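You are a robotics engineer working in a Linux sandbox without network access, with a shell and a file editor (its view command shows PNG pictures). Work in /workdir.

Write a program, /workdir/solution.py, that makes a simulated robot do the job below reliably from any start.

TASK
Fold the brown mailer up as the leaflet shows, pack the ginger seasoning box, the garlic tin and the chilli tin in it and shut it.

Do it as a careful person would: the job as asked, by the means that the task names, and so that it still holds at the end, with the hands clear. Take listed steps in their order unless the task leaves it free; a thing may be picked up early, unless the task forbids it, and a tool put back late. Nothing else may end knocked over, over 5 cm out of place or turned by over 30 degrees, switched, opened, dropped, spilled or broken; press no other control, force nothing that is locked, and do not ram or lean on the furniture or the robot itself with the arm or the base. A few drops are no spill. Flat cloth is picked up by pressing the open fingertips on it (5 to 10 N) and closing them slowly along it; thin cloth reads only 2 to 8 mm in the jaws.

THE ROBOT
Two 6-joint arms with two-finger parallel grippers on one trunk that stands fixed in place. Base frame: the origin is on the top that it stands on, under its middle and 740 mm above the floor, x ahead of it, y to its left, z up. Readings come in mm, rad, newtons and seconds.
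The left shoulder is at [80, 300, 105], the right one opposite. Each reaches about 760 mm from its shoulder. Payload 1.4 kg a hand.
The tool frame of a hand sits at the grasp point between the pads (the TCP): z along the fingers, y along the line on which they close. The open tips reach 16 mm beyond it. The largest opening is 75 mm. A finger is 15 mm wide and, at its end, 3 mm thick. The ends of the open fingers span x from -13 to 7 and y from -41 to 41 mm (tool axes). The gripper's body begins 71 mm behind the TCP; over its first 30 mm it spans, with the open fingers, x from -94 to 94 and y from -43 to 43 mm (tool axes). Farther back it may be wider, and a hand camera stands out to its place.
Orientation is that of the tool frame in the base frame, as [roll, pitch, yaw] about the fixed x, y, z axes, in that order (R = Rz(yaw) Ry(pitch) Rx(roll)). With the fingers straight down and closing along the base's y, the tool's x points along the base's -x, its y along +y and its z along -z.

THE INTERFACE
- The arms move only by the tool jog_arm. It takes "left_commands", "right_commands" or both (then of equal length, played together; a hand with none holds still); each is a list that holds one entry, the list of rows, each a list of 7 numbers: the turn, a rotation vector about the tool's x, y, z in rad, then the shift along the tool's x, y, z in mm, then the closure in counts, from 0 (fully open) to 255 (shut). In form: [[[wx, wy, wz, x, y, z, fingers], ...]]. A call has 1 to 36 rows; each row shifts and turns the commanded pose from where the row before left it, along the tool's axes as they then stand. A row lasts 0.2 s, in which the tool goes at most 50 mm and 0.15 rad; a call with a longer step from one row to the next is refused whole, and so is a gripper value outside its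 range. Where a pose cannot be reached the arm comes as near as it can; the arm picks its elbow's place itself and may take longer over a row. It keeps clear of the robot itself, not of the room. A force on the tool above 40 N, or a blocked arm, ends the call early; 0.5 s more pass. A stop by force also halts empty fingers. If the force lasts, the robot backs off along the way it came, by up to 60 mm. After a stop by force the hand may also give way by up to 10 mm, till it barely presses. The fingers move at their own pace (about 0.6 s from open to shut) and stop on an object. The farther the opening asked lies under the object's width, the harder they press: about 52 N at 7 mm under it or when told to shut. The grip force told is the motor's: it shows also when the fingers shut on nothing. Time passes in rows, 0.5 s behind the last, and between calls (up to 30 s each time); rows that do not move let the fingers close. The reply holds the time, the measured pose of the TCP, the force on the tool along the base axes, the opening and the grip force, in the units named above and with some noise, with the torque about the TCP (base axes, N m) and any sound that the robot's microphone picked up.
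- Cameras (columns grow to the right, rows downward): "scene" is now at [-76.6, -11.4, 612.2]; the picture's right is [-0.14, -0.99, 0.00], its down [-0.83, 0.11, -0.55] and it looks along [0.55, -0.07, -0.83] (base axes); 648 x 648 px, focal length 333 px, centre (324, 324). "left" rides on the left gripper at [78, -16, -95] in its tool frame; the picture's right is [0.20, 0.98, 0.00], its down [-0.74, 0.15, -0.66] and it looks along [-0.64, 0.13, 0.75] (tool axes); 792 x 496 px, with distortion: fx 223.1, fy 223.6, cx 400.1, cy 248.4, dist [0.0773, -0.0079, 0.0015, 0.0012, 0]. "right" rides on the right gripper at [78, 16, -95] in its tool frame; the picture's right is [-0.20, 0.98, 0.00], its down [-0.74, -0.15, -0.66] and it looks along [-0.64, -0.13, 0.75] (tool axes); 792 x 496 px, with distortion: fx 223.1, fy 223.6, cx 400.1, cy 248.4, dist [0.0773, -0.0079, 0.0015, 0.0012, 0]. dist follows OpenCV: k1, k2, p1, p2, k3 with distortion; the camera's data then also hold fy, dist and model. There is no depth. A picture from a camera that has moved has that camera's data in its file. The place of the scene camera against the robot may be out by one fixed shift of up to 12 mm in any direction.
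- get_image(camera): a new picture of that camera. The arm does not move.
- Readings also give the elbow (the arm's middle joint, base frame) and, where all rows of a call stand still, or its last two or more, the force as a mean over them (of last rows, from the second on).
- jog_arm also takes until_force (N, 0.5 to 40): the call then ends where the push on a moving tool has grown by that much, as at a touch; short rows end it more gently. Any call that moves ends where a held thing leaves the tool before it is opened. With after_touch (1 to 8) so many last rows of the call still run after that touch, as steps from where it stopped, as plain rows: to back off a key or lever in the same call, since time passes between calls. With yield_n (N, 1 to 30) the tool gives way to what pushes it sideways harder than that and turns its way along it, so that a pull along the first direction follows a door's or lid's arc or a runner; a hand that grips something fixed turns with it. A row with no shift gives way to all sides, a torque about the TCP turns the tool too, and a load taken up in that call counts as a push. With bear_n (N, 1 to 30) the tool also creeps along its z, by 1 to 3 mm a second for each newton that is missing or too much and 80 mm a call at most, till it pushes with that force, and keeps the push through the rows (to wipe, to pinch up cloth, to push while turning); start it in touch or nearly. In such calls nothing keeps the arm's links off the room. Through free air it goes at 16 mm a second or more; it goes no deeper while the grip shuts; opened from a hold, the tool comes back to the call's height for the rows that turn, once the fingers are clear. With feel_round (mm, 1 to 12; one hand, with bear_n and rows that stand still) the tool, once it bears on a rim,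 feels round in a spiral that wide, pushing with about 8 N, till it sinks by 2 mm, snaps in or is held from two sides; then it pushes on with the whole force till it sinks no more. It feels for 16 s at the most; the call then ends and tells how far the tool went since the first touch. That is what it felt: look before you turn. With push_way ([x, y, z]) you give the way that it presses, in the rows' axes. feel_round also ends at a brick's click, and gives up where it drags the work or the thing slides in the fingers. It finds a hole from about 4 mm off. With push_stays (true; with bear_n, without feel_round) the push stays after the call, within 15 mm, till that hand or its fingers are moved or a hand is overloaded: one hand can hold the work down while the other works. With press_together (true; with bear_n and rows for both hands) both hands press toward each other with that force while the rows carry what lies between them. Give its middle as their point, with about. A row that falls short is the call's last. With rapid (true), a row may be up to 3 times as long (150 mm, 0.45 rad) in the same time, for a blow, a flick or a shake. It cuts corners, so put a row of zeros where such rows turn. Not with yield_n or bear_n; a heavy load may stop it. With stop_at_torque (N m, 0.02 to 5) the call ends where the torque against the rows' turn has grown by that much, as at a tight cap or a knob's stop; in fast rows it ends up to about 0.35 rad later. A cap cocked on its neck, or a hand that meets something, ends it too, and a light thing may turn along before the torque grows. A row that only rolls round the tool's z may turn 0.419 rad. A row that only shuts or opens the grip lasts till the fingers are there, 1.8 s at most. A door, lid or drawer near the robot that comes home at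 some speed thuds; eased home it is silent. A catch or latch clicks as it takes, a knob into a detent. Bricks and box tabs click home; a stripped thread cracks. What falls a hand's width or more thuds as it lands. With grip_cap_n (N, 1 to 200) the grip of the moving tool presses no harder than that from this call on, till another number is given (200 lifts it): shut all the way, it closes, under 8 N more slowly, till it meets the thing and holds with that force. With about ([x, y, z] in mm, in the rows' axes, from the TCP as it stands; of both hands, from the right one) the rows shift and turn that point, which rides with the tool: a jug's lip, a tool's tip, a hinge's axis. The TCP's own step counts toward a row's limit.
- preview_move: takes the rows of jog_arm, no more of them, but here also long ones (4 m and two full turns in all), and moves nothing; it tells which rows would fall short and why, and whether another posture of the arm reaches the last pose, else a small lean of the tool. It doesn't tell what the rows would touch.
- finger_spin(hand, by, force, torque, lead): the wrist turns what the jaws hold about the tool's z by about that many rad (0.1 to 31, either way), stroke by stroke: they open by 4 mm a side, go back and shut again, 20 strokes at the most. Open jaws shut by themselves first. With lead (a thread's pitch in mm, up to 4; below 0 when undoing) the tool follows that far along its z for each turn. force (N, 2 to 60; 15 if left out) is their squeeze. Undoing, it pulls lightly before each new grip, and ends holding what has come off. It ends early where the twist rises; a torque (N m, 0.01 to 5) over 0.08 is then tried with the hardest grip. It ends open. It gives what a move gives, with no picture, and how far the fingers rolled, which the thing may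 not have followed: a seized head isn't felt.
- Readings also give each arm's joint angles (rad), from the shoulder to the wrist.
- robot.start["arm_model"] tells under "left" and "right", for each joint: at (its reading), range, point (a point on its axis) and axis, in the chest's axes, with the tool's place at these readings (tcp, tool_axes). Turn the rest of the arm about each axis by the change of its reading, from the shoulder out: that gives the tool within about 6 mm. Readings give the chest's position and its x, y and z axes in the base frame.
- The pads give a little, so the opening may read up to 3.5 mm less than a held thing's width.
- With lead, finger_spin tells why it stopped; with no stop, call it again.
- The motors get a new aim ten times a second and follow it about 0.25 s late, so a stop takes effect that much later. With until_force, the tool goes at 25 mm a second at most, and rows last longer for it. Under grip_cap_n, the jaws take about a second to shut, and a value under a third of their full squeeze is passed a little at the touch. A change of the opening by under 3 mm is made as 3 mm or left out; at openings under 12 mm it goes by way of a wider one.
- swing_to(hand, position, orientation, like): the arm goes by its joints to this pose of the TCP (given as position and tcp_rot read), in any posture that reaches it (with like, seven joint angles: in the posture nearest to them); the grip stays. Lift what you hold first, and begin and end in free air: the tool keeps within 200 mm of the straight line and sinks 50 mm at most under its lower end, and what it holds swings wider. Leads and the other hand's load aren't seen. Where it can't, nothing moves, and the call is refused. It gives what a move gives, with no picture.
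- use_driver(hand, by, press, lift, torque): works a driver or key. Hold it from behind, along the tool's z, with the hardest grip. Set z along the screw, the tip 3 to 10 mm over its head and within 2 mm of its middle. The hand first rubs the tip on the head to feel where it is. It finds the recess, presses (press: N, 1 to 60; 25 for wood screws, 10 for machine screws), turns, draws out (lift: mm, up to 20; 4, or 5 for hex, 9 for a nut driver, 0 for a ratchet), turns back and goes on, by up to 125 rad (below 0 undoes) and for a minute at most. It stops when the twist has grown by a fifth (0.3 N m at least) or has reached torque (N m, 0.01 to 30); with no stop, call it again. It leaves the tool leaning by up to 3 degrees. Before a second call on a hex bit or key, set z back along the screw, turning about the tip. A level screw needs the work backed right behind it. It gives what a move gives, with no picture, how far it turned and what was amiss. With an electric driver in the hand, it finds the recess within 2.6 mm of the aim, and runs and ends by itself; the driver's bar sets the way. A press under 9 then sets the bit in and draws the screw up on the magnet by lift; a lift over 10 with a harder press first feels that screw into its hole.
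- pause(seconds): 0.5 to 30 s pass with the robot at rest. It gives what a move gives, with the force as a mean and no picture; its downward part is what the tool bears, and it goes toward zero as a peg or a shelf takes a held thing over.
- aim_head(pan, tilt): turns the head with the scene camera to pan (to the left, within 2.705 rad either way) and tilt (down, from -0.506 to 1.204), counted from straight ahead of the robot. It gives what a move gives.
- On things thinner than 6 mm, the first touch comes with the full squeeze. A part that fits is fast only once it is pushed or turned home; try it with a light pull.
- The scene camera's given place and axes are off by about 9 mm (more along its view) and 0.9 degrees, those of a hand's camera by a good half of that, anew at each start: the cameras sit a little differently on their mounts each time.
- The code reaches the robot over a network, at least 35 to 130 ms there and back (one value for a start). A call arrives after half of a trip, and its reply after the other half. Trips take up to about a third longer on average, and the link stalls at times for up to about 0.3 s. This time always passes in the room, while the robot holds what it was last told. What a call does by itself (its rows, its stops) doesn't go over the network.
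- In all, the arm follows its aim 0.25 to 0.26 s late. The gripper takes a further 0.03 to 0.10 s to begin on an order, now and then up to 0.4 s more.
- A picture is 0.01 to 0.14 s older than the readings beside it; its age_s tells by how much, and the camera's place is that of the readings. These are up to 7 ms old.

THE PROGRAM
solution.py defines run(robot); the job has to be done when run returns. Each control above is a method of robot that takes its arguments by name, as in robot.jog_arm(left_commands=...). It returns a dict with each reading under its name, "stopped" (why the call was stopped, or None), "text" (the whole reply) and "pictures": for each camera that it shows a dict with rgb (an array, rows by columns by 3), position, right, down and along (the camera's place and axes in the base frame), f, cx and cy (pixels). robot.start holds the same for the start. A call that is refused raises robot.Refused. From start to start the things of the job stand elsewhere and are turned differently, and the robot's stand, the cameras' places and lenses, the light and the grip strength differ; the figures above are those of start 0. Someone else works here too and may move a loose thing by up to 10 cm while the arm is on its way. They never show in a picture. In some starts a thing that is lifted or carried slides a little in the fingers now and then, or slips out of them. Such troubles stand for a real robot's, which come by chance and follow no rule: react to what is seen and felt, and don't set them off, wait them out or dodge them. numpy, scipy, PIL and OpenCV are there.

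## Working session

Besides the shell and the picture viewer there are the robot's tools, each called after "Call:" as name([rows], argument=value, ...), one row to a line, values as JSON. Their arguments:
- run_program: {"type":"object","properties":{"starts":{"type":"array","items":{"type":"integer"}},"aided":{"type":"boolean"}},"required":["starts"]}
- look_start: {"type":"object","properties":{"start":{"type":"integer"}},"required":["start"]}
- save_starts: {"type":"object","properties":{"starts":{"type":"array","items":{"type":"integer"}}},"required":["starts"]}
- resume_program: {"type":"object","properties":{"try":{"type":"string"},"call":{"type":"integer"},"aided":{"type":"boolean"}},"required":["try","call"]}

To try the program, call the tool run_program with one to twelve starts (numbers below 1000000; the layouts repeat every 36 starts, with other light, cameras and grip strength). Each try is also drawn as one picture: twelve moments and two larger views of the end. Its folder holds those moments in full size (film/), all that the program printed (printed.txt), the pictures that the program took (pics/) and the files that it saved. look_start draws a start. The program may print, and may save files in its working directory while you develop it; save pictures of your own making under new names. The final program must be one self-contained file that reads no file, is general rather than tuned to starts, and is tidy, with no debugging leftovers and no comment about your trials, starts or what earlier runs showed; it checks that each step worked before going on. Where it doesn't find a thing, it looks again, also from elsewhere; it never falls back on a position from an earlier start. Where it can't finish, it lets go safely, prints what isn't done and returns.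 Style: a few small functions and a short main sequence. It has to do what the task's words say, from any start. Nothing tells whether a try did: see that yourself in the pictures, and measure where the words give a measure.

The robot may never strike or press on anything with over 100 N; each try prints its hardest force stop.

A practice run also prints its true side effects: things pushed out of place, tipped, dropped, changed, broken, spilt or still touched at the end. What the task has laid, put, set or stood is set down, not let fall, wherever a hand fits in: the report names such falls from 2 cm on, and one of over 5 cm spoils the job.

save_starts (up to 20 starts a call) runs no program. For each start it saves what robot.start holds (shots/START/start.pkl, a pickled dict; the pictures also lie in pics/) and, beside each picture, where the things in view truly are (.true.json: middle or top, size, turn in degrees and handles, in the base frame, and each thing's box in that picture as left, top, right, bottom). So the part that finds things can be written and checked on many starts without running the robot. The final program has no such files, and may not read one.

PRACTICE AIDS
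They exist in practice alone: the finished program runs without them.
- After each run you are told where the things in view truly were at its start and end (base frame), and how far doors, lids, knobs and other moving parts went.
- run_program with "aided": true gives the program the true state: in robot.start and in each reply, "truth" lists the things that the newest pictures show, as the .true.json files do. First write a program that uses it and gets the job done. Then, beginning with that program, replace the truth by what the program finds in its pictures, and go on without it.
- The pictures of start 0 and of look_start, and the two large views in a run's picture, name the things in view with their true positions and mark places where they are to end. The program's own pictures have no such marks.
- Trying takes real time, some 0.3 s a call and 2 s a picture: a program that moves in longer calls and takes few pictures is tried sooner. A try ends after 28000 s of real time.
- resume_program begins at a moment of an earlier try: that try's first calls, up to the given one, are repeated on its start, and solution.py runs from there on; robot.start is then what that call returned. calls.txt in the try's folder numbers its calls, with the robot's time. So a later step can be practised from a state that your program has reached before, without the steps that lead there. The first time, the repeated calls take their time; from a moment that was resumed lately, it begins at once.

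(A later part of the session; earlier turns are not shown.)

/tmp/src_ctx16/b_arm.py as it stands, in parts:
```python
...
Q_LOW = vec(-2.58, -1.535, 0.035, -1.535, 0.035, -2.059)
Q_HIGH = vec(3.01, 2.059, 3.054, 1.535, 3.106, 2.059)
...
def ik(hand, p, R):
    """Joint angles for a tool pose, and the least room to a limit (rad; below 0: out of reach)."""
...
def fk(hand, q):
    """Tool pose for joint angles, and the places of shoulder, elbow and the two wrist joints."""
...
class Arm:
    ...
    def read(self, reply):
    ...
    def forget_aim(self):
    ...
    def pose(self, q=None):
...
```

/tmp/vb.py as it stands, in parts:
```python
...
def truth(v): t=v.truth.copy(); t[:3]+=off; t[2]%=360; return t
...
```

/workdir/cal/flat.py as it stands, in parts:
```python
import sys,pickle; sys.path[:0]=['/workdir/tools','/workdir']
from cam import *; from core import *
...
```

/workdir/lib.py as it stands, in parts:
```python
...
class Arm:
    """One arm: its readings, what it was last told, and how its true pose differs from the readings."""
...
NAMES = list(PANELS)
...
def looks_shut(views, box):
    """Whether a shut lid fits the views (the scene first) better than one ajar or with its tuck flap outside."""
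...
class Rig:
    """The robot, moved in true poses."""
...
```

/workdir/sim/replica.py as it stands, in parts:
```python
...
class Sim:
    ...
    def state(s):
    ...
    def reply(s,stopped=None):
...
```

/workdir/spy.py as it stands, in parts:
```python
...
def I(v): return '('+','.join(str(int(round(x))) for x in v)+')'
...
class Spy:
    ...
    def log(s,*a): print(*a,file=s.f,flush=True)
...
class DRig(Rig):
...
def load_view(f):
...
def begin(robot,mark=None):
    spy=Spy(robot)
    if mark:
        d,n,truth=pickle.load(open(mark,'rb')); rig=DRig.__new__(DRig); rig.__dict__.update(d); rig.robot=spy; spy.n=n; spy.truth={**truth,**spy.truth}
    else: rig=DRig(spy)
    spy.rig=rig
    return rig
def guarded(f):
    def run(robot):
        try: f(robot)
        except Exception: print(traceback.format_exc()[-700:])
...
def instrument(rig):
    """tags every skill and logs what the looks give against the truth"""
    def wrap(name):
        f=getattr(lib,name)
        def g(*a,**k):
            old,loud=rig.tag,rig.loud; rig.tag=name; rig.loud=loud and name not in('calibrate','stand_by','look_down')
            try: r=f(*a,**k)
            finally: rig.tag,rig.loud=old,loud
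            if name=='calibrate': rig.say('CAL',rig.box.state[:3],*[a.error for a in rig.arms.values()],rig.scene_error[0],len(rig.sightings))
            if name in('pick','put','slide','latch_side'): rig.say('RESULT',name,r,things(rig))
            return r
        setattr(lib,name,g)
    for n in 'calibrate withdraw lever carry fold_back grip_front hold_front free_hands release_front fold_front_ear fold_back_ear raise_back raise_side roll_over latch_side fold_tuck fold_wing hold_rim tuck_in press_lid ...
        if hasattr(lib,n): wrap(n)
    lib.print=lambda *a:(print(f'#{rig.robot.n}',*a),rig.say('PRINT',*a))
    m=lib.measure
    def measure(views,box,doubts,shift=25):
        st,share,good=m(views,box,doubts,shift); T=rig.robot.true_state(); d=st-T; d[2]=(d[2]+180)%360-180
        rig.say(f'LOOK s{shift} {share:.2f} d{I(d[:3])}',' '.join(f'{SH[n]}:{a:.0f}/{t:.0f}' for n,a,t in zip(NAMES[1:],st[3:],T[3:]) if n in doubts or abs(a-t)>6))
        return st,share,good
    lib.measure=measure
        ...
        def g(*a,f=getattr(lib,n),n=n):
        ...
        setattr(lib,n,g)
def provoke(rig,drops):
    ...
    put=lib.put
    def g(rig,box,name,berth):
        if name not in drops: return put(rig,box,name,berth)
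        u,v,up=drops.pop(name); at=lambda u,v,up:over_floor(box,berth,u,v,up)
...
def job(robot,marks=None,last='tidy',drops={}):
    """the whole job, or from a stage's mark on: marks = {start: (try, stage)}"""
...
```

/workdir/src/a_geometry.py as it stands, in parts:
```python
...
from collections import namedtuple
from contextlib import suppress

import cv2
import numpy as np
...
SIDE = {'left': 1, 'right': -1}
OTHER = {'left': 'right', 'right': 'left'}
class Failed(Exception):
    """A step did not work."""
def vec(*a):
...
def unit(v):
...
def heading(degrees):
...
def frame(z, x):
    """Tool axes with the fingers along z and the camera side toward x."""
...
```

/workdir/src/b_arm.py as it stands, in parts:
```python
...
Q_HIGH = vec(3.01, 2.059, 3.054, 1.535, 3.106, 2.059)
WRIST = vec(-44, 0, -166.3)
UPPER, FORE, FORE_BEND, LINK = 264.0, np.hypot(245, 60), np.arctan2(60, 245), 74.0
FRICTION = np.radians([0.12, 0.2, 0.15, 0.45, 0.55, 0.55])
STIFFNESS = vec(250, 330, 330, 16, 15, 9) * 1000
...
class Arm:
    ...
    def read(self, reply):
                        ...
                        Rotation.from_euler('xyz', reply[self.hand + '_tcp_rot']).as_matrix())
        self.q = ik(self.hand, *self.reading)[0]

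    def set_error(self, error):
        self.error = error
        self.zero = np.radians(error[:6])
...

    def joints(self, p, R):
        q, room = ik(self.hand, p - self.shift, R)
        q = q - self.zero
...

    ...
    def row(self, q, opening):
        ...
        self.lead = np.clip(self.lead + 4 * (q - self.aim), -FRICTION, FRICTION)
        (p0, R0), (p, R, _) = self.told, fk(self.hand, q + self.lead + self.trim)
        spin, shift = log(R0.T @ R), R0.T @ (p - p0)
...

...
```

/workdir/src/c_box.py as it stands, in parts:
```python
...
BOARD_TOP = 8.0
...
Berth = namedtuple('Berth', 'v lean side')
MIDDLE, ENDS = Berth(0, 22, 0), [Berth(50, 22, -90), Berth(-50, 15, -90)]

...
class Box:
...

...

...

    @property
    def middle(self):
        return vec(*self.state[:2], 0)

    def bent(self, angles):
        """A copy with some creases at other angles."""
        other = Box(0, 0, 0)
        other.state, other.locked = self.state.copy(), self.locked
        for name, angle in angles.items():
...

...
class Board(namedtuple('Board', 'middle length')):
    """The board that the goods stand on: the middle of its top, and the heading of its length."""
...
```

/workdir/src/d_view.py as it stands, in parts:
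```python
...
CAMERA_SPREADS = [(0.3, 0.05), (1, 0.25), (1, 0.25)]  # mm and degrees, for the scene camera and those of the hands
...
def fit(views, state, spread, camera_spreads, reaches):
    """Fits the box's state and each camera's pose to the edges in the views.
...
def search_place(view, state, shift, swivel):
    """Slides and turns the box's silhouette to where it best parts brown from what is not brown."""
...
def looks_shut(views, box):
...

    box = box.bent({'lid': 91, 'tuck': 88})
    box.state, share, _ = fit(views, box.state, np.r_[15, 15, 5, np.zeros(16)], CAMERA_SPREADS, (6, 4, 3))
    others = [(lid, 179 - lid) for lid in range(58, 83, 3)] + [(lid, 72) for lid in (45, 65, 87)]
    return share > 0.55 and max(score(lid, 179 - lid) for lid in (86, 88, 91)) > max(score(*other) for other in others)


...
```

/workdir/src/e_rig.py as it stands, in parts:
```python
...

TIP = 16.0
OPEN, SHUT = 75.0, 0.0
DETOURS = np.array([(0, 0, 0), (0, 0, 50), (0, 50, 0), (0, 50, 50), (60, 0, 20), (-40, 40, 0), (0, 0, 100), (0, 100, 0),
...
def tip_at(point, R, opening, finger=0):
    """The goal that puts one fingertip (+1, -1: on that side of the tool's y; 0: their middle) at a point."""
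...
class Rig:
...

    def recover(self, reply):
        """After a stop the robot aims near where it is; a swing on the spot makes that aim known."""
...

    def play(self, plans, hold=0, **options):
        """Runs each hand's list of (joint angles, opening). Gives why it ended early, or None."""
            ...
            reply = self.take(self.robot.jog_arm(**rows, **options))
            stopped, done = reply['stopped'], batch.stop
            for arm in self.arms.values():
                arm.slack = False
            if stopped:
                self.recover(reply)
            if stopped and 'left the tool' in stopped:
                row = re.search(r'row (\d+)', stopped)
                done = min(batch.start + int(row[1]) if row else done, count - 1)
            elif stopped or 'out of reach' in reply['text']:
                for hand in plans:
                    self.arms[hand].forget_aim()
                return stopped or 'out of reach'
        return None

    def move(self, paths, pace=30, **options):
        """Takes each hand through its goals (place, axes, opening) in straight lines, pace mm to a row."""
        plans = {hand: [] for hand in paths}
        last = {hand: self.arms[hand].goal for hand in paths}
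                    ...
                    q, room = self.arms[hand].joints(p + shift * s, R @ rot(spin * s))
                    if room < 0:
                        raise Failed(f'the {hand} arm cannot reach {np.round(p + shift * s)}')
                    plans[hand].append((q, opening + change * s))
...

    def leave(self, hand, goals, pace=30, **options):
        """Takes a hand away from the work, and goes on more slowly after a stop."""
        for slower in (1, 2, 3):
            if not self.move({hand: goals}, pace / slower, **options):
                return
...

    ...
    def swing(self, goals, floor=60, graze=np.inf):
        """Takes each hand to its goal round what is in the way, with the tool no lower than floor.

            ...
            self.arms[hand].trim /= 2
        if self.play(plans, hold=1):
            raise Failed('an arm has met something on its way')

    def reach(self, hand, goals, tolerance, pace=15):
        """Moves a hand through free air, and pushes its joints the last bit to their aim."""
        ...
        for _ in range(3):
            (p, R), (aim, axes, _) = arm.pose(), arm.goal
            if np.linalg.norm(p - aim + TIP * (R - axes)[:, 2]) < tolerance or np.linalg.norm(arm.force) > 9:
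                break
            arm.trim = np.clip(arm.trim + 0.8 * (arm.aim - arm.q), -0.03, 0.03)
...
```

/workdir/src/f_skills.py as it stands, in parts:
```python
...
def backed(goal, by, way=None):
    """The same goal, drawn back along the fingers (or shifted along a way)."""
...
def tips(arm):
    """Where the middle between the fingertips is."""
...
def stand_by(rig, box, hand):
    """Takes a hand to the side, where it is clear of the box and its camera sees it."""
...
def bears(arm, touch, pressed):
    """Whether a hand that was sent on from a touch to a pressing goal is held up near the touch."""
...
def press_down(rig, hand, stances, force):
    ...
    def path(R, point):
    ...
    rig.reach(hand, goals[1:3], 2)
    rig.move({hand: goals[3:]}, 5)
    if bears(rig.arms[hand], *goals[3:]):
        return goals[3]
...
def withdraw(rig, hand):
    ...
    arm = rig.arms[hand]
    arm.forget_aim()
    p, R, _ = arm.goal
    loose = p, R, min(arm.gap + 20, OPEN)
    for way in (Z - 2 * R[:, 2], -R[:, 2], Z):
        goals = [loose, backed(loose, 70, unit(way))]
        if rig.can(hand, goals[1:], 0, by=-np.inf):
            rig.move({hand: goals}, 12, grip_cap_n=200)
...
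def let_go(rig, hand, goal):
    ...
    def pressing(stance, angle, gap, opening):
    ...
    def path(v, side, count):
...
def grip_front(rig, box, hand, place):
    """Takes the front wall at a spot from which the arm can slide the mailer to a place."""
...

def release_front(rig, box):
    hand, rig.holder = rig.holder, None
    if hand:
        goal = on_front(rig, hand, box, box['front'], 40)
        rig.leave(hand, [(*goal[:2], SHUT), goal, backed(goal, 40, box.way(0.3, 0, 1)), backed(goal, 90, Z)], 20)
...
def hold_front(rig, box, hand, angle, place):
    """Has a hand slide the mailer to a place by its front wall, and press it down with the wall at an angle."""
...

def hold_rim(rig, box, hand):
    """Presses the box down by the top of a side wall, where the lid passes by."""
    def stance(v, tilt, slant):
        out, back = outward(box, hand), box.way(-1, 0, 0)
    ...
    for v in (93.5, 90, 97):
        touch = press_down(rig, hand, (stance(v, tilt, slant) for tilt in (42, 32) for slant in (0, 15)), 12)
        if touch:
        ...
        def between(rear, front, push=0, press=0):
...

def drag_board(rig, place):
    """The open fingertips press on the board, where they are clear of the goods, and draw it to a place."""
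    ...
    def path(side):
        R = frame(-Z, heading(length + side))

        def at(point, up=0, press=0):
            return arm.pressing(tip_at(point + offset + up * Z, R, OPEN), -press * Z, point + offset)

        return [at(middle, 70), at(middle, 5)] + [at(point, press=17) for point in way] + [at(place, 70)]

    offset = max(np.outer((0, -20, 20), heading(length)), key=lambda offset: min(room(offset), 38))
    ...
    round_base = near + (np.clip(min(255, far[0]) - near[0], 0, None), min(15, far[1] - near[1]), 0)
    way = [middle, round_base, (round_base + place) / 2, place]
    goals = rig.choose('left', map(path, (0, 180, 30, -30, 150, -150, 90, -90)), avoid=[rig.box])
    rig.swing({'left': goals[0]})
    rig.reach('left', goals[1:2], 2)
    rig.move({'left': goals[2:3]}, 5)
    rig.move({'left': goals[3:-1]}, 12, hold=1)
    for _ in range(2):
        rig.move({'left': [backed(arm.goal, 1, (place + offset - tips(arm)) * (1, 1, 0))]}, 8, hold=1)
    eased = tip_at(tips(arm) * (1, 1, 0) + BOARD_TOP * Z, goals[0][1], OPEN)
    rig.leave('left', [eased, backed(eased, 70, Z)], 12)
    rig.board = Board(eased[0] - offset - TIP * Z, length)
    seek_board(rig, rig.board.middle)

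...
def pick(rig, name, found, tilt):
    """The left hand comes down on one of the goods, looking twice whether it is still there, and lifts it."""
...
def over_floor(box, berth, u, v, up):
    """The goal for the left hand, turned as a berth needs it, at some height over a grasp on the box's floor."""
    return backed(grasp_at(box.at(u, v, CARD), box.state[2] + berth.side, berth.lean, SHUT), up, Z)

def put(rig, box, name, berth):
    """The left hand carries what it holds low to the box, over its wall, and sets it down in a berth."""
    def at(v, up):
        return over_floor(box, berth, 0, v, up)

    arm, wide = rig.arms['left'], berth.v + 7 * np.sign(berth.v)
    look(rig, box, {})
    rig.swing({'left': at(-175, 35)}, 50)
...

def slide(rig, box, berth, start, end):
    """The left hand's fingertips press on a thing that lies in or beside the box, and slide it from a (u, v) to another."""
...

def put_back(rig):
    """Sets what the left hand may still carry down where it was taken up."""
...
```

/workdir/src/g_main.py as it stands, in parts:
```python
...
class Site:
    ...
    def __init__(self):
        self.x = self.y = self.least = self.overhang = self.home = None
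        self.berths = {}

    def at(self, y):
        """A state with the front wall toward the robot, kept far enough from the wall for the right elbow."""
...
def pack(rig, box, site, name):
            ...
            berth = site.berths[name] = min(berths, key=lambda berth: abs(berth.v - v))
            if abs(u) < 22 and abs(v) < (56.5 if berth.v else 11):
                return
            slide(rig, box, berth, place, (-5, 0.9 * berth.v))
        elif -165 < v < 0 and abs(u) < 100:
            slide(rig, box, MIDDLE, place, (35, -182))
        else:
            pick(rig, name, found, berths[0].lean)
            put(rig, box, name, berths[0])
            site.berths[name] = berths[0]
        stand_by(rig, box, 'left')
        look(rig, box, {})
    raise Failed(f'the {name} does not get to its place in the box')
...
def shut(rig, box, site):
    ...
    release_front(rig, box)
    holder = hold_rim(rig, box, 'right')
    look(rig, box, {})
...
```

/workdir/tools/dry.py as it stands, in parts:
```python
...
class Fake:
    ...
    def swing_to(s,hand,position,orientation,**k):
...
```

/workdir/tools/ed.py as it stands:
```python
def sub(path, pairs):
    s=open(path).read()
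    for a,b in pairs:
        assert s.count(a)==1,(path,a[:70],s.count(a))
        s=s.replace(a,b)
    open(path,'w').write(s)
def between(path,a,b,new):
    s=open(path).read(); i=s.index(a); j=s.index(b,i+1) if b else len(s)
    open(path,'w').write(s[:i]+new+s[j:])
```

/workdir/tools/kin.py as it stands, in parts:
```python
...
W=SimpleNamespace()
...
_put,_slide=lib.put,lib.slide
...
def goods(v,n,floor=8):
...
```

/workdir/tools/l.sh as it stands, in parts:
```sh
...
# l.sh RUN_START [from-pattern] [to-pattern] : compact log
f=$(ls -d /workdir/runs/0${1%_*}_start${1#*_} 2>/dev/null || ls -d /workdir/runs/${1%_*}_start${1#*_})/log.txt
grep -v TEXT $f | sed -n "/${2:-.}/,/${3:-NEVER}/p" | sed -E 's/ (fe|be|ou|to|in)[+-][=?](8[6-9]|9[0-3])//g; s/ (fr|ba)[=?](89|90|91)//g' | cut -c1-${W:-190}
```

View /workdir/out/a.png

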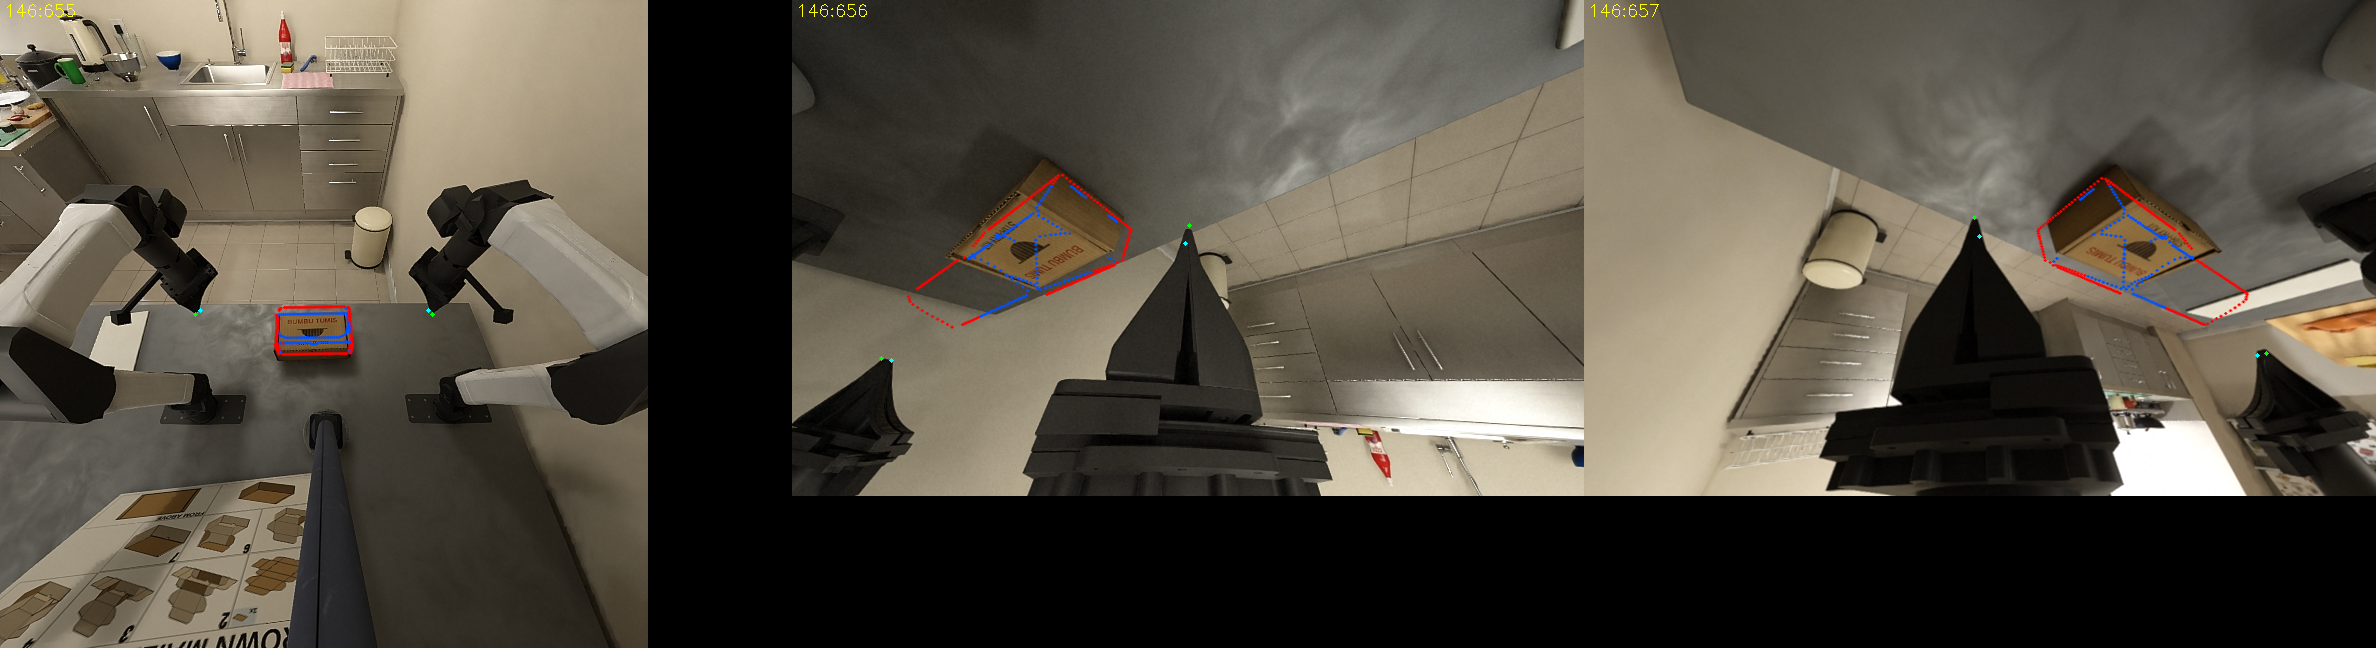

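```bash
cd /workdir
python3 - <<'E'
import sys; sys.path.insert(0,'/workdir/tools')
from ed import *
sub('src/b_arm.py',[
("""        self.q = ik(self.hand, *self.reading)[0]
""","""        self.q = ik(self.hand, *self.reading)[0]
        self.posture = {name: reply[f'{self.hand}_{key}'] for name, key in
                        (('position', 'position'), ('orientation', 'tcp_rot'), ('like', 'joint angles'))}
"""),
("fk(self.hand, q + self.lead + self.trim)","fk(self.hand, np.clip(q + self.lead + self.trim, Q_LOW, Q_HIGH))"),
("""    def joints(self, p, R):
""","""    @property
    def lag(self):
        \"\"\"How far the fingertips are from where they are meant to be.\"\"\"
        (p, R), (aim, axes) = self.pose(), self.pose(self.aim)
        return np.linalg.norm(p - aim + TIP * (R - axes)[:, 2])

    def joints(self, p, R):
"""),
("WRIST = vec(-44, 0, -166.3)\n","WRIST = vec(-44, 0, -166.3)\nTIP = 16.0\n"),
])
between('src/e_rig.py',"    def recover(self, reply):","    def play(",'''    def anchor(self, hand):
        """Has the robot aim at where a hand is, so that its aim is known again."""
        arm = self.arms[hand]
        arm.told, arm.slack = arm.reading, True
        with suppress(self.robot.Refused):
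            self.robot.swing_to(hand=hand, **arm.posture)

''')
sub('src/e_rig.py',[
("TIP = 16.0\n",""),
("""            stopped, done = reply['stopped'], batch.stop
            for arm in self.arms.values():
                arm.slack = False
            if stopped:
                self.recover(reply)
            if stopped and 'left the tool' in stopped:
                row = re.search(r'row (\\d+)', stopped)
                done = min(batch.start + int(row[1]) if row else done, count - 1)
            elif stopped or 'out of reach' in reply['text']:
                for hand in plans:
                    self.arms[hand].forget_aim()
                return stopped or 'out of reach'
        return None
""","""            stopped, done = reply['stopped'] or 'out of reach' * ('out of reach' in reply['text']), batch.stop
            for hand, arm in self.arms.items():
                arm.slack = False
                if stopped:
                    self.anchor(hand)
            if 'left the tool' in stopped:
                row = re.search(r'row (\\d+)', stopped)
                done = min(batch.start + int(row[1]) if row else done, count - 1)
            elif stopped:
                for hand in plans:
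                    self.arms[hand].forget_aim()
                return stopped
        return None
"""),
("""    def move(self, paths, pace=30, **options):
        \"\"\"Takes each hand through its goals (place, axes, opening) in straight lines, pace mm to a row.\"\"\"
""","""    def move(self, paths, pace=30, short=0.03, **options):
        \"\"\"Takes each hand through its goals (place, axes, opening) in straight lines, pace mm to a row.

        A joint at its end may fall short by some rad.\"\"\"
"""),
("                    if room < 0:\n                        raise Failed(f'the {hand} arm cannot reach {np.round(p + shift * s)}')",
 "                    if room < -short:\n                        raise Failed(f'the {hand} arm cannot reach {np.round(p + shift * s)}')"),
("if not self.move({hand: goals}, pace / slower, **options):","if not self.move({hand: goals}, pace / slower, 0.2, **options):"),
("        if self.play(plans, hold=1):\n","        if self.play(plans, hold=1) or max(self.arms[hand].lag for hand in plans) > 20:\n"),
("""            (p, R), (aim, axes, _) = arm.pose(), arm.goal
            if np.linalg.norm(p - aim + TIP * (R - axes)[:, 2]) < tolerance or np.linalg.norm(arm.force) > 9:
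""","""            if arm.lag < tolerance or np.linalg.norm(arm.force) > 9:
"""),
])
sub('src/d_view.py',[
("""    box.state, share, _ = fit(views, box.state, np.r_[15, 15, 5, np.zeros(16)], CAMERA_SPREADS, (6, 4, 3))
""","""    box.state, share, _ = fit(views, search_place(views[0], box.state, 35, 12), np.r_[15, 15, 5, np.zeros(16)],
                              CAMERA_SPREADS, (6, 4, 3))
""")])
sub('src/c_box.py',[("[Berth(50, 22, -90), Berth(-50, 15, -90)]","[Berth(48, 22, -90), Berth(-48, 15, -90)]")])
sub('src/f_skills.py',[
("""    rig.move({hand: goals[3:]}, 5)
    if bears(""","""    if rig.move({hand: goals[3:]}, 5):
        rig.move({hand: [rig.arms[hand].pressing(goals[3], -0.75 * force * Z, tips(rig.arms[hand]))]}, 5)
    if bears("""),
("""    arm.forget_aim()
    p, R, _ = arm.goal
    loose = p, R, min(arm.gap + 20, OPEN)
    for way in (Z - 2 * R[:, 2], -R[:, 2], Z):
        goals = [loose, backed(loose, 70, unit(way))]
""","""    rig.anchor(hand)
    arm.forget_aim()
    p, R, _ = arm.goal
    loose = p, R, min(arm.gap + 20, OPEN)
    for far, way in product((110, 70), (Z - 2 * R[:, 2], -R[:, 2], Z)):
        goals = [loose, backed(loose, far, unit(way))]
"""),
("""        release_front(rig, box)
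        grip_front(rig, box, hand, place)
""","""        if SIDE[hand] * (box.state[1] - place[1]) > 90:  # it has got too near to that arm
            hold_front(rig, box, OTHER[hand], box['front'], place)
        release_front(rig, box)
        grip_front(rig, box, hand, place)
"""),
("""def hold_rim(rig, box, hand):
    \"\"\"Presses the box down by the top of a side wall, where the lid passes by.\"\"\"
""","""def hold_rim(rig, box, hand, slants):
    \"\"\"Presses the box down by the top of a side wall, the hand leaning out and by one of some slants to the front.\"\"\"
"""),
("for tilt in (42, 32) for slant in (0, 15)), 12)","for tilt in (42, 32) for slant in slants), 12)"),
("""def drag_board(rig, place):""",'''def dragging(arm, touch, shifts, press, pull=0):
    """The goals at which the fingertips bear on what they touch, and draw it along to some shifts from there."""
    point, way = touch[0] + TIP * touch[1][:, 2], [0 * Z, 0 * Z, *shifts]
    return [arm.pressing(backed(touch, 1, b), press * (0.4 * unit(b - a) - Z) + pull, point + b)
            for a, b in zip(way, way[1:])]


def drag(rig, hand, touch, shifts, press):
    """Draws a thing along with the fingertips, pulling harder where it lags, and lifts off. Gives how far it came."""
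    def came():
        return (tips(arm) - touch[0] - TIP * touch[1][:, 2]) * (1, 1, 0)

    arm, pull = rig.arms[hand], 0
    goals = dragging(arm, touch, shifts, press)
    rig.move({hand: goals[:1]}, 5)
    rig.move({hand: goals[1:]}, 12, hold=1)
    for _ in range(2):
        pull += 0.25 * (shifts[-1] - came()).clip(-12, 12)
        rig.move({hand: dragging(arm, touch, shifts, press, pull)[-1:]}, 8, hold=1)
    shift = came()
    rig.leave(hand, [backed(touch, 1, shift), backed(touch, 1, shift + 70 * Z)], 12)
    return shift


def drag_board(rig, place):'''),
("""        R = frame(-Z, heading(length + side))

        def at(point, up=0, press=0):
            return arm.pressing(tip_at(point + offset + up * Z, R, OPEN), -press * Z, point + offset)

        return [at(middle, 70), at(middle, 5)] + [at(point, press=17) for point in way] + [at(place, 70)]
""","""        touch = tip_at(middle + offset, frame(-Z, heading(length + side)), OPEN)
        return [backed(touch, 70, Z), backed(touch, 5, Z), touch, *dragging(arm, touch, shifts, 15),
                backed(touch, 1, shifts[-1] + 70 * Z)]
"""),
("    way = [middle, round_base, (round_base + place) / 2, place]\n","    shifts = [round_base, (round_base + place) / 2, place] - middle\n"),
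("""    rig.move({'left': goals[2:3]}, 5)
    rig.move({'left': goals[3:-1]}, 12, hold=1)
    for _ in range(2):
        rig.move({'left': [backed(arm.goal, 1, (place + offset - tips(arm)) * (1, 1, 0))]}, 8, hold=1)
    eased = tip_at(tips(arm) * (1, 1, 0) + BOARD_TOP * Z, goals[0][1], OPEN)
    rig.leave('left', [eased, backed(eased, 70, Z)], 12)
    rig.board = Board(eased[0] - offset - TIP * Z, length)
""","""    rig.board = Board(middle + drag(rig, 'left', goals[2], shifts, 15), length)
"""),
("""    \"\"\"The goal for the left hand, turned as a berth needs it,""","""    \"\"\"The goal for a hand, turned as a berth needs it,"""),
("""def put(rig, box, name, berth):
    \"\"\"The left hand carries what it holds low to the box, over its wall, and sets it down in a berth.\"\"\"
    def at(v, up):
        return over_floor(box, berth, 0, v, up)

    arm, wide = rig.arms['left'], berth.v + 7 * np.sign(berth.v)
""","""def put(rig, box, name, berth, miss):
    \"\"\"The left hand carries what it holds low to the box and sets it down in a berth, allowing for a known miss.\"\"\"
    def at(v, up):
        return over_floor(box, berth, 0, v - miss, up)

    arm, wide = rig.arms['left'], berth.v + 8.5 * np.sign(berth.v)
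"""),
])
between('src/f_skills.py',"def slide(rig","def put_back",'''def slide(rig, box, hand, berth, spot, shift):
    """The fingertips, turned as for a berth, come down on a thing in or beside the box and slide it by some (u, v)."""
    aside = over_floor(box, berth, 0, -175 * SIDE[hand], 82)
    rig.swing({hand: aside}, 50)
    rig.move({hand: [over_floor(box, berth, *spot, 80)]}, 25)
    rig.reach(hand, [over_floor(box, berth, *spot, 36)], 2)
    rig.move({hand: [over_floor(box, berth, *spot, 3)]}, 3, until_force=6)
    drag(rig, hand, rig.arms[hand].goal, [box.way(*shift, 0)], 8)
    rig.leave(hand, [aside], 15)
    stand_by(rig, box, hand)


def slide_inside(rig, box, start, end):
    """One hand holds the box down while the other slides a thing in it from a (u, v) to another."""
    hand = 'left' if start[1] < 0 else 'right'
    holder = hold_rim(rig, box, OTHER[hand], (30, 20))
    slide(rig, box, hand, Berth(0, 15, -90 * SIDE[hand]), np.clip(start, (-18, -57), (18, 57)), end - start)
    let_go(rig, OTHER[hand], holder)
    stand_by(rig, box, OTHER[hand])


''')
sub('src/a_geometry.py',[("from contextlib import suppress\n","from contextlib import suppress\nfrom itertools import product\n")])
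sub('src/g_main.py',[
("hold_rim(rig, box, 'right')","hold_rim(rig, box, 'right', (0, 15))"),
("        self.berths = {}\n","        self.berths = {}\n        self.miss = 0  # by how much along the box the left hand misses a berth\n"),
("""    release_front(rig, box)
    for _ in range(5):
        found = find_packed""","""    release_front(rig, box)
    set_down = False
    for _ in range(5):
        found = find_packed"""),
("""            if abs(u) < 22 and abs(v) < (56.5 if berth.v else 11):
                return
            slide(rig, box, berth, place, (-5, 0.9 * berth.v))
        elif -165 < v < 0 and abs(u) < 100:
            slide(rig, box, MIDDLE, place, (35, -182))
        else:
            pick(rig, name, found, berths[0].lean)
            put(rig, box, name, berths[0])
            site.berths[name] = berths[0]
        stand_by(rig, box, 'left')
""","""            if abs(u) < 22 and abs(v) < (57 if berth.v else 10):
                site.miss += 0.8 * v * (set_down and berth == MIDDLE)
                return
            slide_inside(rig, box, place, vec(-5, berth.v))
            set_down = False
        elif -165 < v < 0 and abs(u) < 100:
            slide(rig, box, 'left', MIDDLE, place, (35, -182) - place)
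        else:
            pick(rig, name, found, berths[0].lean)
            put(rig, box, name, berths[0], site.miss)
            site.berths[name], set_down = berths[0], True
            stand_by(rig, box, 'left')
"""),
])
sub('spy.py',[("    def g(rig,box,name,berth):\n        if name not in drops: return put(rig,box,name,berth)","    def g(rig,box,name,berth,miss):\n        if name not in drops: return put(rig,box,name,berth,miss)"),
("pick put slide drag_board","pick put slide slide_inside drag_board"),
("    spy.rig=rig\n","    spy.rig=rig\n    if mark:\n        for a in rig.arms.values(): a.read(robot.start) if 'left_position' in robot.start else 0\n        if not hasattr(rig.site,'miss'): rig.site.miss=0\n")])
E
python3 tools/build.py; grep -n "recover\|\.slack" src/*.py tools/kin.py tools/dry.py; cat tools/kin.py; cat tools/kall.sh; sed -n '/def flat/,/def cloud/p' src/c_box.py
```

```text
src/b_arm.py:90:        self.told, self.aim, self.slack = self.reading, self.q, False
src/e_rig.py:41:        arm.told, arm.slack = arm.reading, True
src/e_rig.py:50:            slack = {hand: [(arm.aim, arm.opening)] for hand, arm in self.arms.items() if arm.slack}
src/e_rig.py:56:                arm.slack = False
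"""whole job on an ideal robot with ideal vision: kin.py layouts...  (records the swept poses)"""
import sys,os,pickle,time,traceback
sys.path.insert(0,'/workdir'); sys.path.insert(0,'/workdir/sim')
import lib
from lib import *
import selfcol
np.set_printoptions(precision=1,suppress=True,linewidth=200)
L=pickle.load(open('/workdir/sim/layouts.pkl','rb'))
from types import SimpleNamespace
W=SimpleNamespace()
ENDS={23:-416,7:-416,3:-452,33:-464,20:-564,21:-664}
class Fake:
    class Refused(Exception): pass
    def __init__(s,S):
        s.start=pickle.load(open(f'/workdir/shots/{S}/start.pkl','rb')); s.t=0; s.n=0
        s.P={h:[np.array(s.start[h+'_position']),Rotation.from_euler('xyz',s.start[h+'_tcp_rot']).as_matrix(),75] for h in HANDS}
    def out(s,text=''):
        r=dict(text=text,stopped=None,clock=s.t); s.n+=1
        for h,(p,R,g) in s.P.items():
            r[h+'_position']=list(p); r[h+'_tcp_rot']=list(Rotation.from_matrix(R).as_euler('xyz')); r[h+'_wrist_force']=[0,0,0]; r[h+'_joint angles']=[0]*7
            r[h+'_finger_gap']=max(g,49 if h=='left' and W.tag[-1] in('pick','put') else 58 if W.tag[-1]=='lever' else 2.5 if 'hold_front' in W.tag or h==W.rig.holder else 0)
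        return r
    def jog_arm(s,**k):
        s.t+=0.7; R={h:k.get(h+'_commands',[[]])[0] for h in HANDS}
        for i in range(max(map(len,R.values()))):
            s.t+=.2
            for h in HANDS:
                if not R[h]: continue
                row=R[h][i]; assert np.linalg.norm(row[:3])<0.15 and np.linalg.norm(row[3:6])<50,('long row',row)
                p,A,g=s.P[h]; p=p+A@row[3:6]; A=A@rot(row[:3]); g=75*(1-row[6]/255); s.P[h]=[p,A,g]
                W.poses.append((W.tag[1:],h,p,A,g,W.rig.box.state.copy() if W.rig.box else None))
                if i%2==0:
                    b=selfcol.body_gap(h,p,A)
                    if b<W.worst.get((W.tag[-1],h),8): W.worst[W.tag[-1],h]=b
            if i%2==0:
                b=selfcol.hand_gap(s.P['left'][:2],s.P['right'][:2])
                if b<W.worst.get((W.tag[-1],'both'),8): W.worst[W.tag[-1],'both']=b; W.at=I(s.P['left'][0])+I(s.P['right'][0])
        return s.out('click click' if W.tag[-1]=='latch_side' else '')
    def preview_move(s,**k): s.n+=1; return selfcol.preview(s.P,k)
    def __getattr__(s,n): return lambda **k:s.out()
def tagged(name):
    f=getattr(lib,name)
    def g(*a,**k):
        W.tag=W.tag+(name,); old=W.tag[:-1]
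        if name=='drag_board': W.shift=W.shift+a[1]-W.rig.board.middle
        r=f(*a,**k); W.tag=old
        if name=='drag_board': pass
        return r
    setattr(lib,name,g)
for n in 'get_ready free_hands calibrate lever carry fold_back grip_front hold_front release_front fold_front_ear fold_back_ear raise_back raise_side roll_over latch_side fold_tuck fold_wing crease_inner hold_rim tuck_in press_lid pick put slide drag_board push_right hold let_go look_down stand_by'.split():
    if hasattr(lib,n): tagged(n)
def thing(n): return [x for k,x in W.T.items() if n in k][0]
def view(s,c): W.rig=s; s.robot.n+=1; W.pics+=1; return SimpleNamespace(camera=c,place=np.zeros(3),axes=np.eye(3))
Rig.view=view
_init=Rig.__init__
def init(s,r): _init(s,r); W.rig=s
Rig.__init__=init
def attempt(rig,site,step,*what):
    W.tag=('',step.__name__,*what); step(rig,rig.box,site,*what); W.tag=('',)
lib.attempt=attempt
lib.free_hands=lambda rig:None
lib.bears=lib.looks_shut=lambda *a:True
_route=Rig.route; _swing=Rig.swing
def route(s,h,*a):
    r=_route(s,h,*a); W.best[h]=max(W.best.get(h,-999),r[1]); return r
def swing(s,*a,**k):
    W.best={}; _swing(s,*a,**k); g=min(W.best.values())
    if g<-12: W.graze.append((W.tag[1:],round(g)))
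Rig.route,Rig.swing=route,swing
def packed(v,box,n): return (box.at(*W.lies[n],0),0) if n in W.lies and abs(W.lies[n][1])<90 else None
lib.find_packed=packed
_put,_slide=lib.put,lib.slide
def put(rig,box,n,b):
    _put(rig,box,n,b); W.last=n
    W.lies[n]=(0,b.v) if n in W.lies or not os.environ.get('SLIP') else (W.rnd.uniform(-25,25),W.rnd.choice([-65,-40,40,65,-125,-150]))
def slide(rig,box,b,s,e): _slide(rig,box,b,s,e); W.lies[W.last]=e
lib.put,lib.slide=put,slide
lib.locate_camera=lambda v,s:(1,v.place,v.axes)
lib.fit=lambda views,state,*a:(state.copy(),1,300)
def adjust(rig,box):
    for a,e in zip(rig.arms.values(),W.err): a.set_error(e)
    return 0
lib.adjust=adjust
def measure(views,box,doubts,*a):
    b=box.bent({}); b.state[:3]+=W.rnd.normal(0,(2,2,.8))
    if b['back']>60 and b['lid']<20: b['lid']=W.rnd.uniform(-12,0)
    return b.state,1,300
lib.measure=measure
lib.find_table_end=lambda v:ENDS.get(W.S,-700 if W.T['brown mailer']['centre'][1]<0 else -450)
lib.find_blank=lambda v:Box(*W.T['brown mailer']['centre'][:2],(W.T['brown mailer']['yaw']+90)%360-180)
lib.find_table_edge=lambda v:min((335,385,435),key=lambda e:abs(e-W.edge))
def goods(v,n,floor=8):
    if n in W.lies: return W.rig.box.at(*W.lies[n],0),180
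    p=vec(*thing(n)['centre'][:2],0)+W.shift+floor*Z
    return None if v.camera=='scene' and p[1]>400 else (p,thing('ginger')['yaw'])
lib.find_goods=goods
lib.find_board=lambda v,near:Board(vec(*thing('garlic')['centre'][:2],8)+W.shift,thing('ginger')['yaw']+90)
_can=Rig.can
def can(s,hand,goals,margin=0.04,avoid=None,by=-3):
    r=_can(s,hand,goals,margin,avoid,by)
    if r: W.why=[]
    if r: pass
    else:
        q,room=zip(*(s.arms[hand].joints(p,R) for p,R,_ in goals)); i=int(np.argmin(room)); g=s.gaps(hand,[(a,b[2]) for a,b in zip(q,goals)],avoid or [s.board])
        W.why=W.why+[f"room {room[i]:.2f}@{i}/{len(goals)} q{I(np.degrees(q[i]))} p{I(goals[i][0])}" if room[i]<=margin else f'gap {g.min():.0f}@{g.argmin()}' if g.min()<=by else 'self']
    return r
Rig.can=can
def go(S):
    W.why=[]; W.at=''; W.lies={}; W.graze=[]
    W.rnd=np.random.default_rng(S); S%=36; W.S=S; W.err=W.rnd.normal(0,[.6]*3+[3]*3+[2]*3+[0]*6,(2,15)); W.T=L[S]['T']; W.edge=L[S]['edge']; W.tag=('',); W.shift=np.zeros(3); W.poses=[]; W.worst={}; W.pics=0
    f=Fake(S); t=time.time(); print(S,end=' ')
    try: lib.run(f)
    except Exception: print(traceback.format_exc()[-900:])
    print('   ',W.tag[1:],'sim',round(f.t),'calls',f.n,'pics',W.pics,'cpu',round(time.time()-t),{k:round(v) for k,v in W.worst.items() if v<3},W.at if min(W.worst.values(),default=9)<3 else '',*W.why[:int(os.environ.get("N",4))],*[f'{t[-1]}:{g}' for t,g in W.graze],flush=True)
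if __name__=='__main__':
    for S in sys.argv[1:]:
        go(int(S)); pickle.dump(W.poses,open(f'/tmp/poses{S}.pkl','wb'))
#!/bin/bash
# kall.sh FIRST LAST : kinematic dry runs, failures and near misses only
cd /workdir; (python3 tools/kin.py $(seq $1 2 $2) > /tmp/k1 2>&1 &  python3 tools/kin.py $(seq $(($1+1)) 2 $2) > /tmp/k2 2>&1; wait)
cat /tmp/k1 /tmp/k2 | paste - - | sed -E 's/The mailer is folded.*shut.\s+\(\)/ok/; s/sim [0-9]+ calls.*cpu [0-9]+//' | grep -vE '^[0-9]+ ok +\{\} *$' | cut -c1-${W:-330}; echo "ok: $(cat /tmp/k1 /tmp/k2 | grep -c 'is folded')"
    def flat(self, points):
        """The u and v of the base over which points lie."""
        return ((points - self.middle) @ turn(Z, self.state[2]))[..., :2]

    def holds(self, points):
        """Which points lie over the floor between the walls."""
        return (abs(self.flat(points)) < (50, 88)).all(-1)

    def cloud(self):
```

```bash
cd /workdir; python3 - <<'E'
import sys; sys.path.insert(0,'/workdir/tools')
from ed import *
sub('tools/kin.py',[
("def put(rig,box,n,b):\n    _put(rig,box,n,b);","def put(rig,box,n,b,m):\n    _put(rig,box,n,b,m);"),
("def slide(rig,box,b,s,e): _slide(rig,box,b,s,e); W.lies[W.last]=e","def slide(rig,box,h,b,s,e): _slide(rig,box,h,b,s,e); W.lies[W.last]=W.lies[W.last]+e"),
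("_can=Rig.can\n","""_row=Arm.row
def row(s,q,o):
    m=min((q-Q_LOW).min(),(Q_HIGH-q).min())
    if m<0: W.worst[W.tag[-1],'room']=min(W.worst.get((W.tag[-1],'room'),0),100*m)
    return _row(s,q,o)
Arm.row=row
_can=Rig.can
"""),
])
E
cat > /tmp/shut_test.py <<'E'
import sys,glob,re; sys.path.insert(0,'/workdir')
from spy import *
for d in sorted(glob.glob('/workdir/runs/05[45]_start*')):
    for l in open(d+'/log.txt'):
        if 'looks_shut' in l:
            n=int(l[1:].split()[0]); vs=[load_view(f'{d}/v/{k:04d}.pkl') for k in (n-2,n-1,n)]
            print(d[-12:],n,l.split()[3],looks_shut(vs,vs[0].box),I(vs[0].truth[[2+NAMES.index('lid'),2+NAMES.index('tuck')]]),end=' | ')
E
python3 /tmp/shut_test.py; echo; time SLIP=1 tools/kall.sh 0 35
```

```text
055_start108 638 True True (91,88) | 055_start146 657 False True (91,88) | 055_start146 694 True True (91,88) | 055_start151 733 True True (91,88) | 055_start156 605 True True (91,88) | 055_start157 752 True True (91,88) | 055_start160 598 True True (91,88) | 055_start161 585 True True (91,88) | 055_start162 586 True True (91,88) | 055_start164 554 True True (91,88) | 055_start165 541 True True (91,88) | 
4 ok  {('roll_over', 'both'): 3, ('latch_side', 'both'): -1} (271,54,59)(219,-87,42)
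16 ok  {('grip_front', 'left'): 2} 
34 ok  {('roll_over', 'both'): -1} (259,65,63)(216,-68,43)
15 ok  {('roll_over', 'both'): 2} (295,89,79)(214,-46,45)
33 ok  {('roll_over', 'both'): 0, ('latch_side', 'both'): 0} (224,68,38)(271,-73,57)
35 ok  {('roll_over', 'both'): 3} (284,75,84)(209,-61,49)
ok: 36
real	4m17.980s
user	8m22.124s
sys	0m0.157s
```

```bash
cd /workdir; cp lib.py /tmp/lib_056.py; cat > solution.py <<'E'
import sys; sys.path.insert(0,'/workdir')
from spy import *
def run(robot):
    job(robot, drops={158:{'ginger':(0,-128,10)},157:{'chilli':(0,-128,10)},146:{'ginger':(0,-55,10)},160:{'chilli':(0,-63,1)},
                      168:{'garlic':(0,63,1)},169:{'garlic':(0,-10,45)},171:{'chilli':(5,-78,76)}})
E
```

```text
(no output)
```

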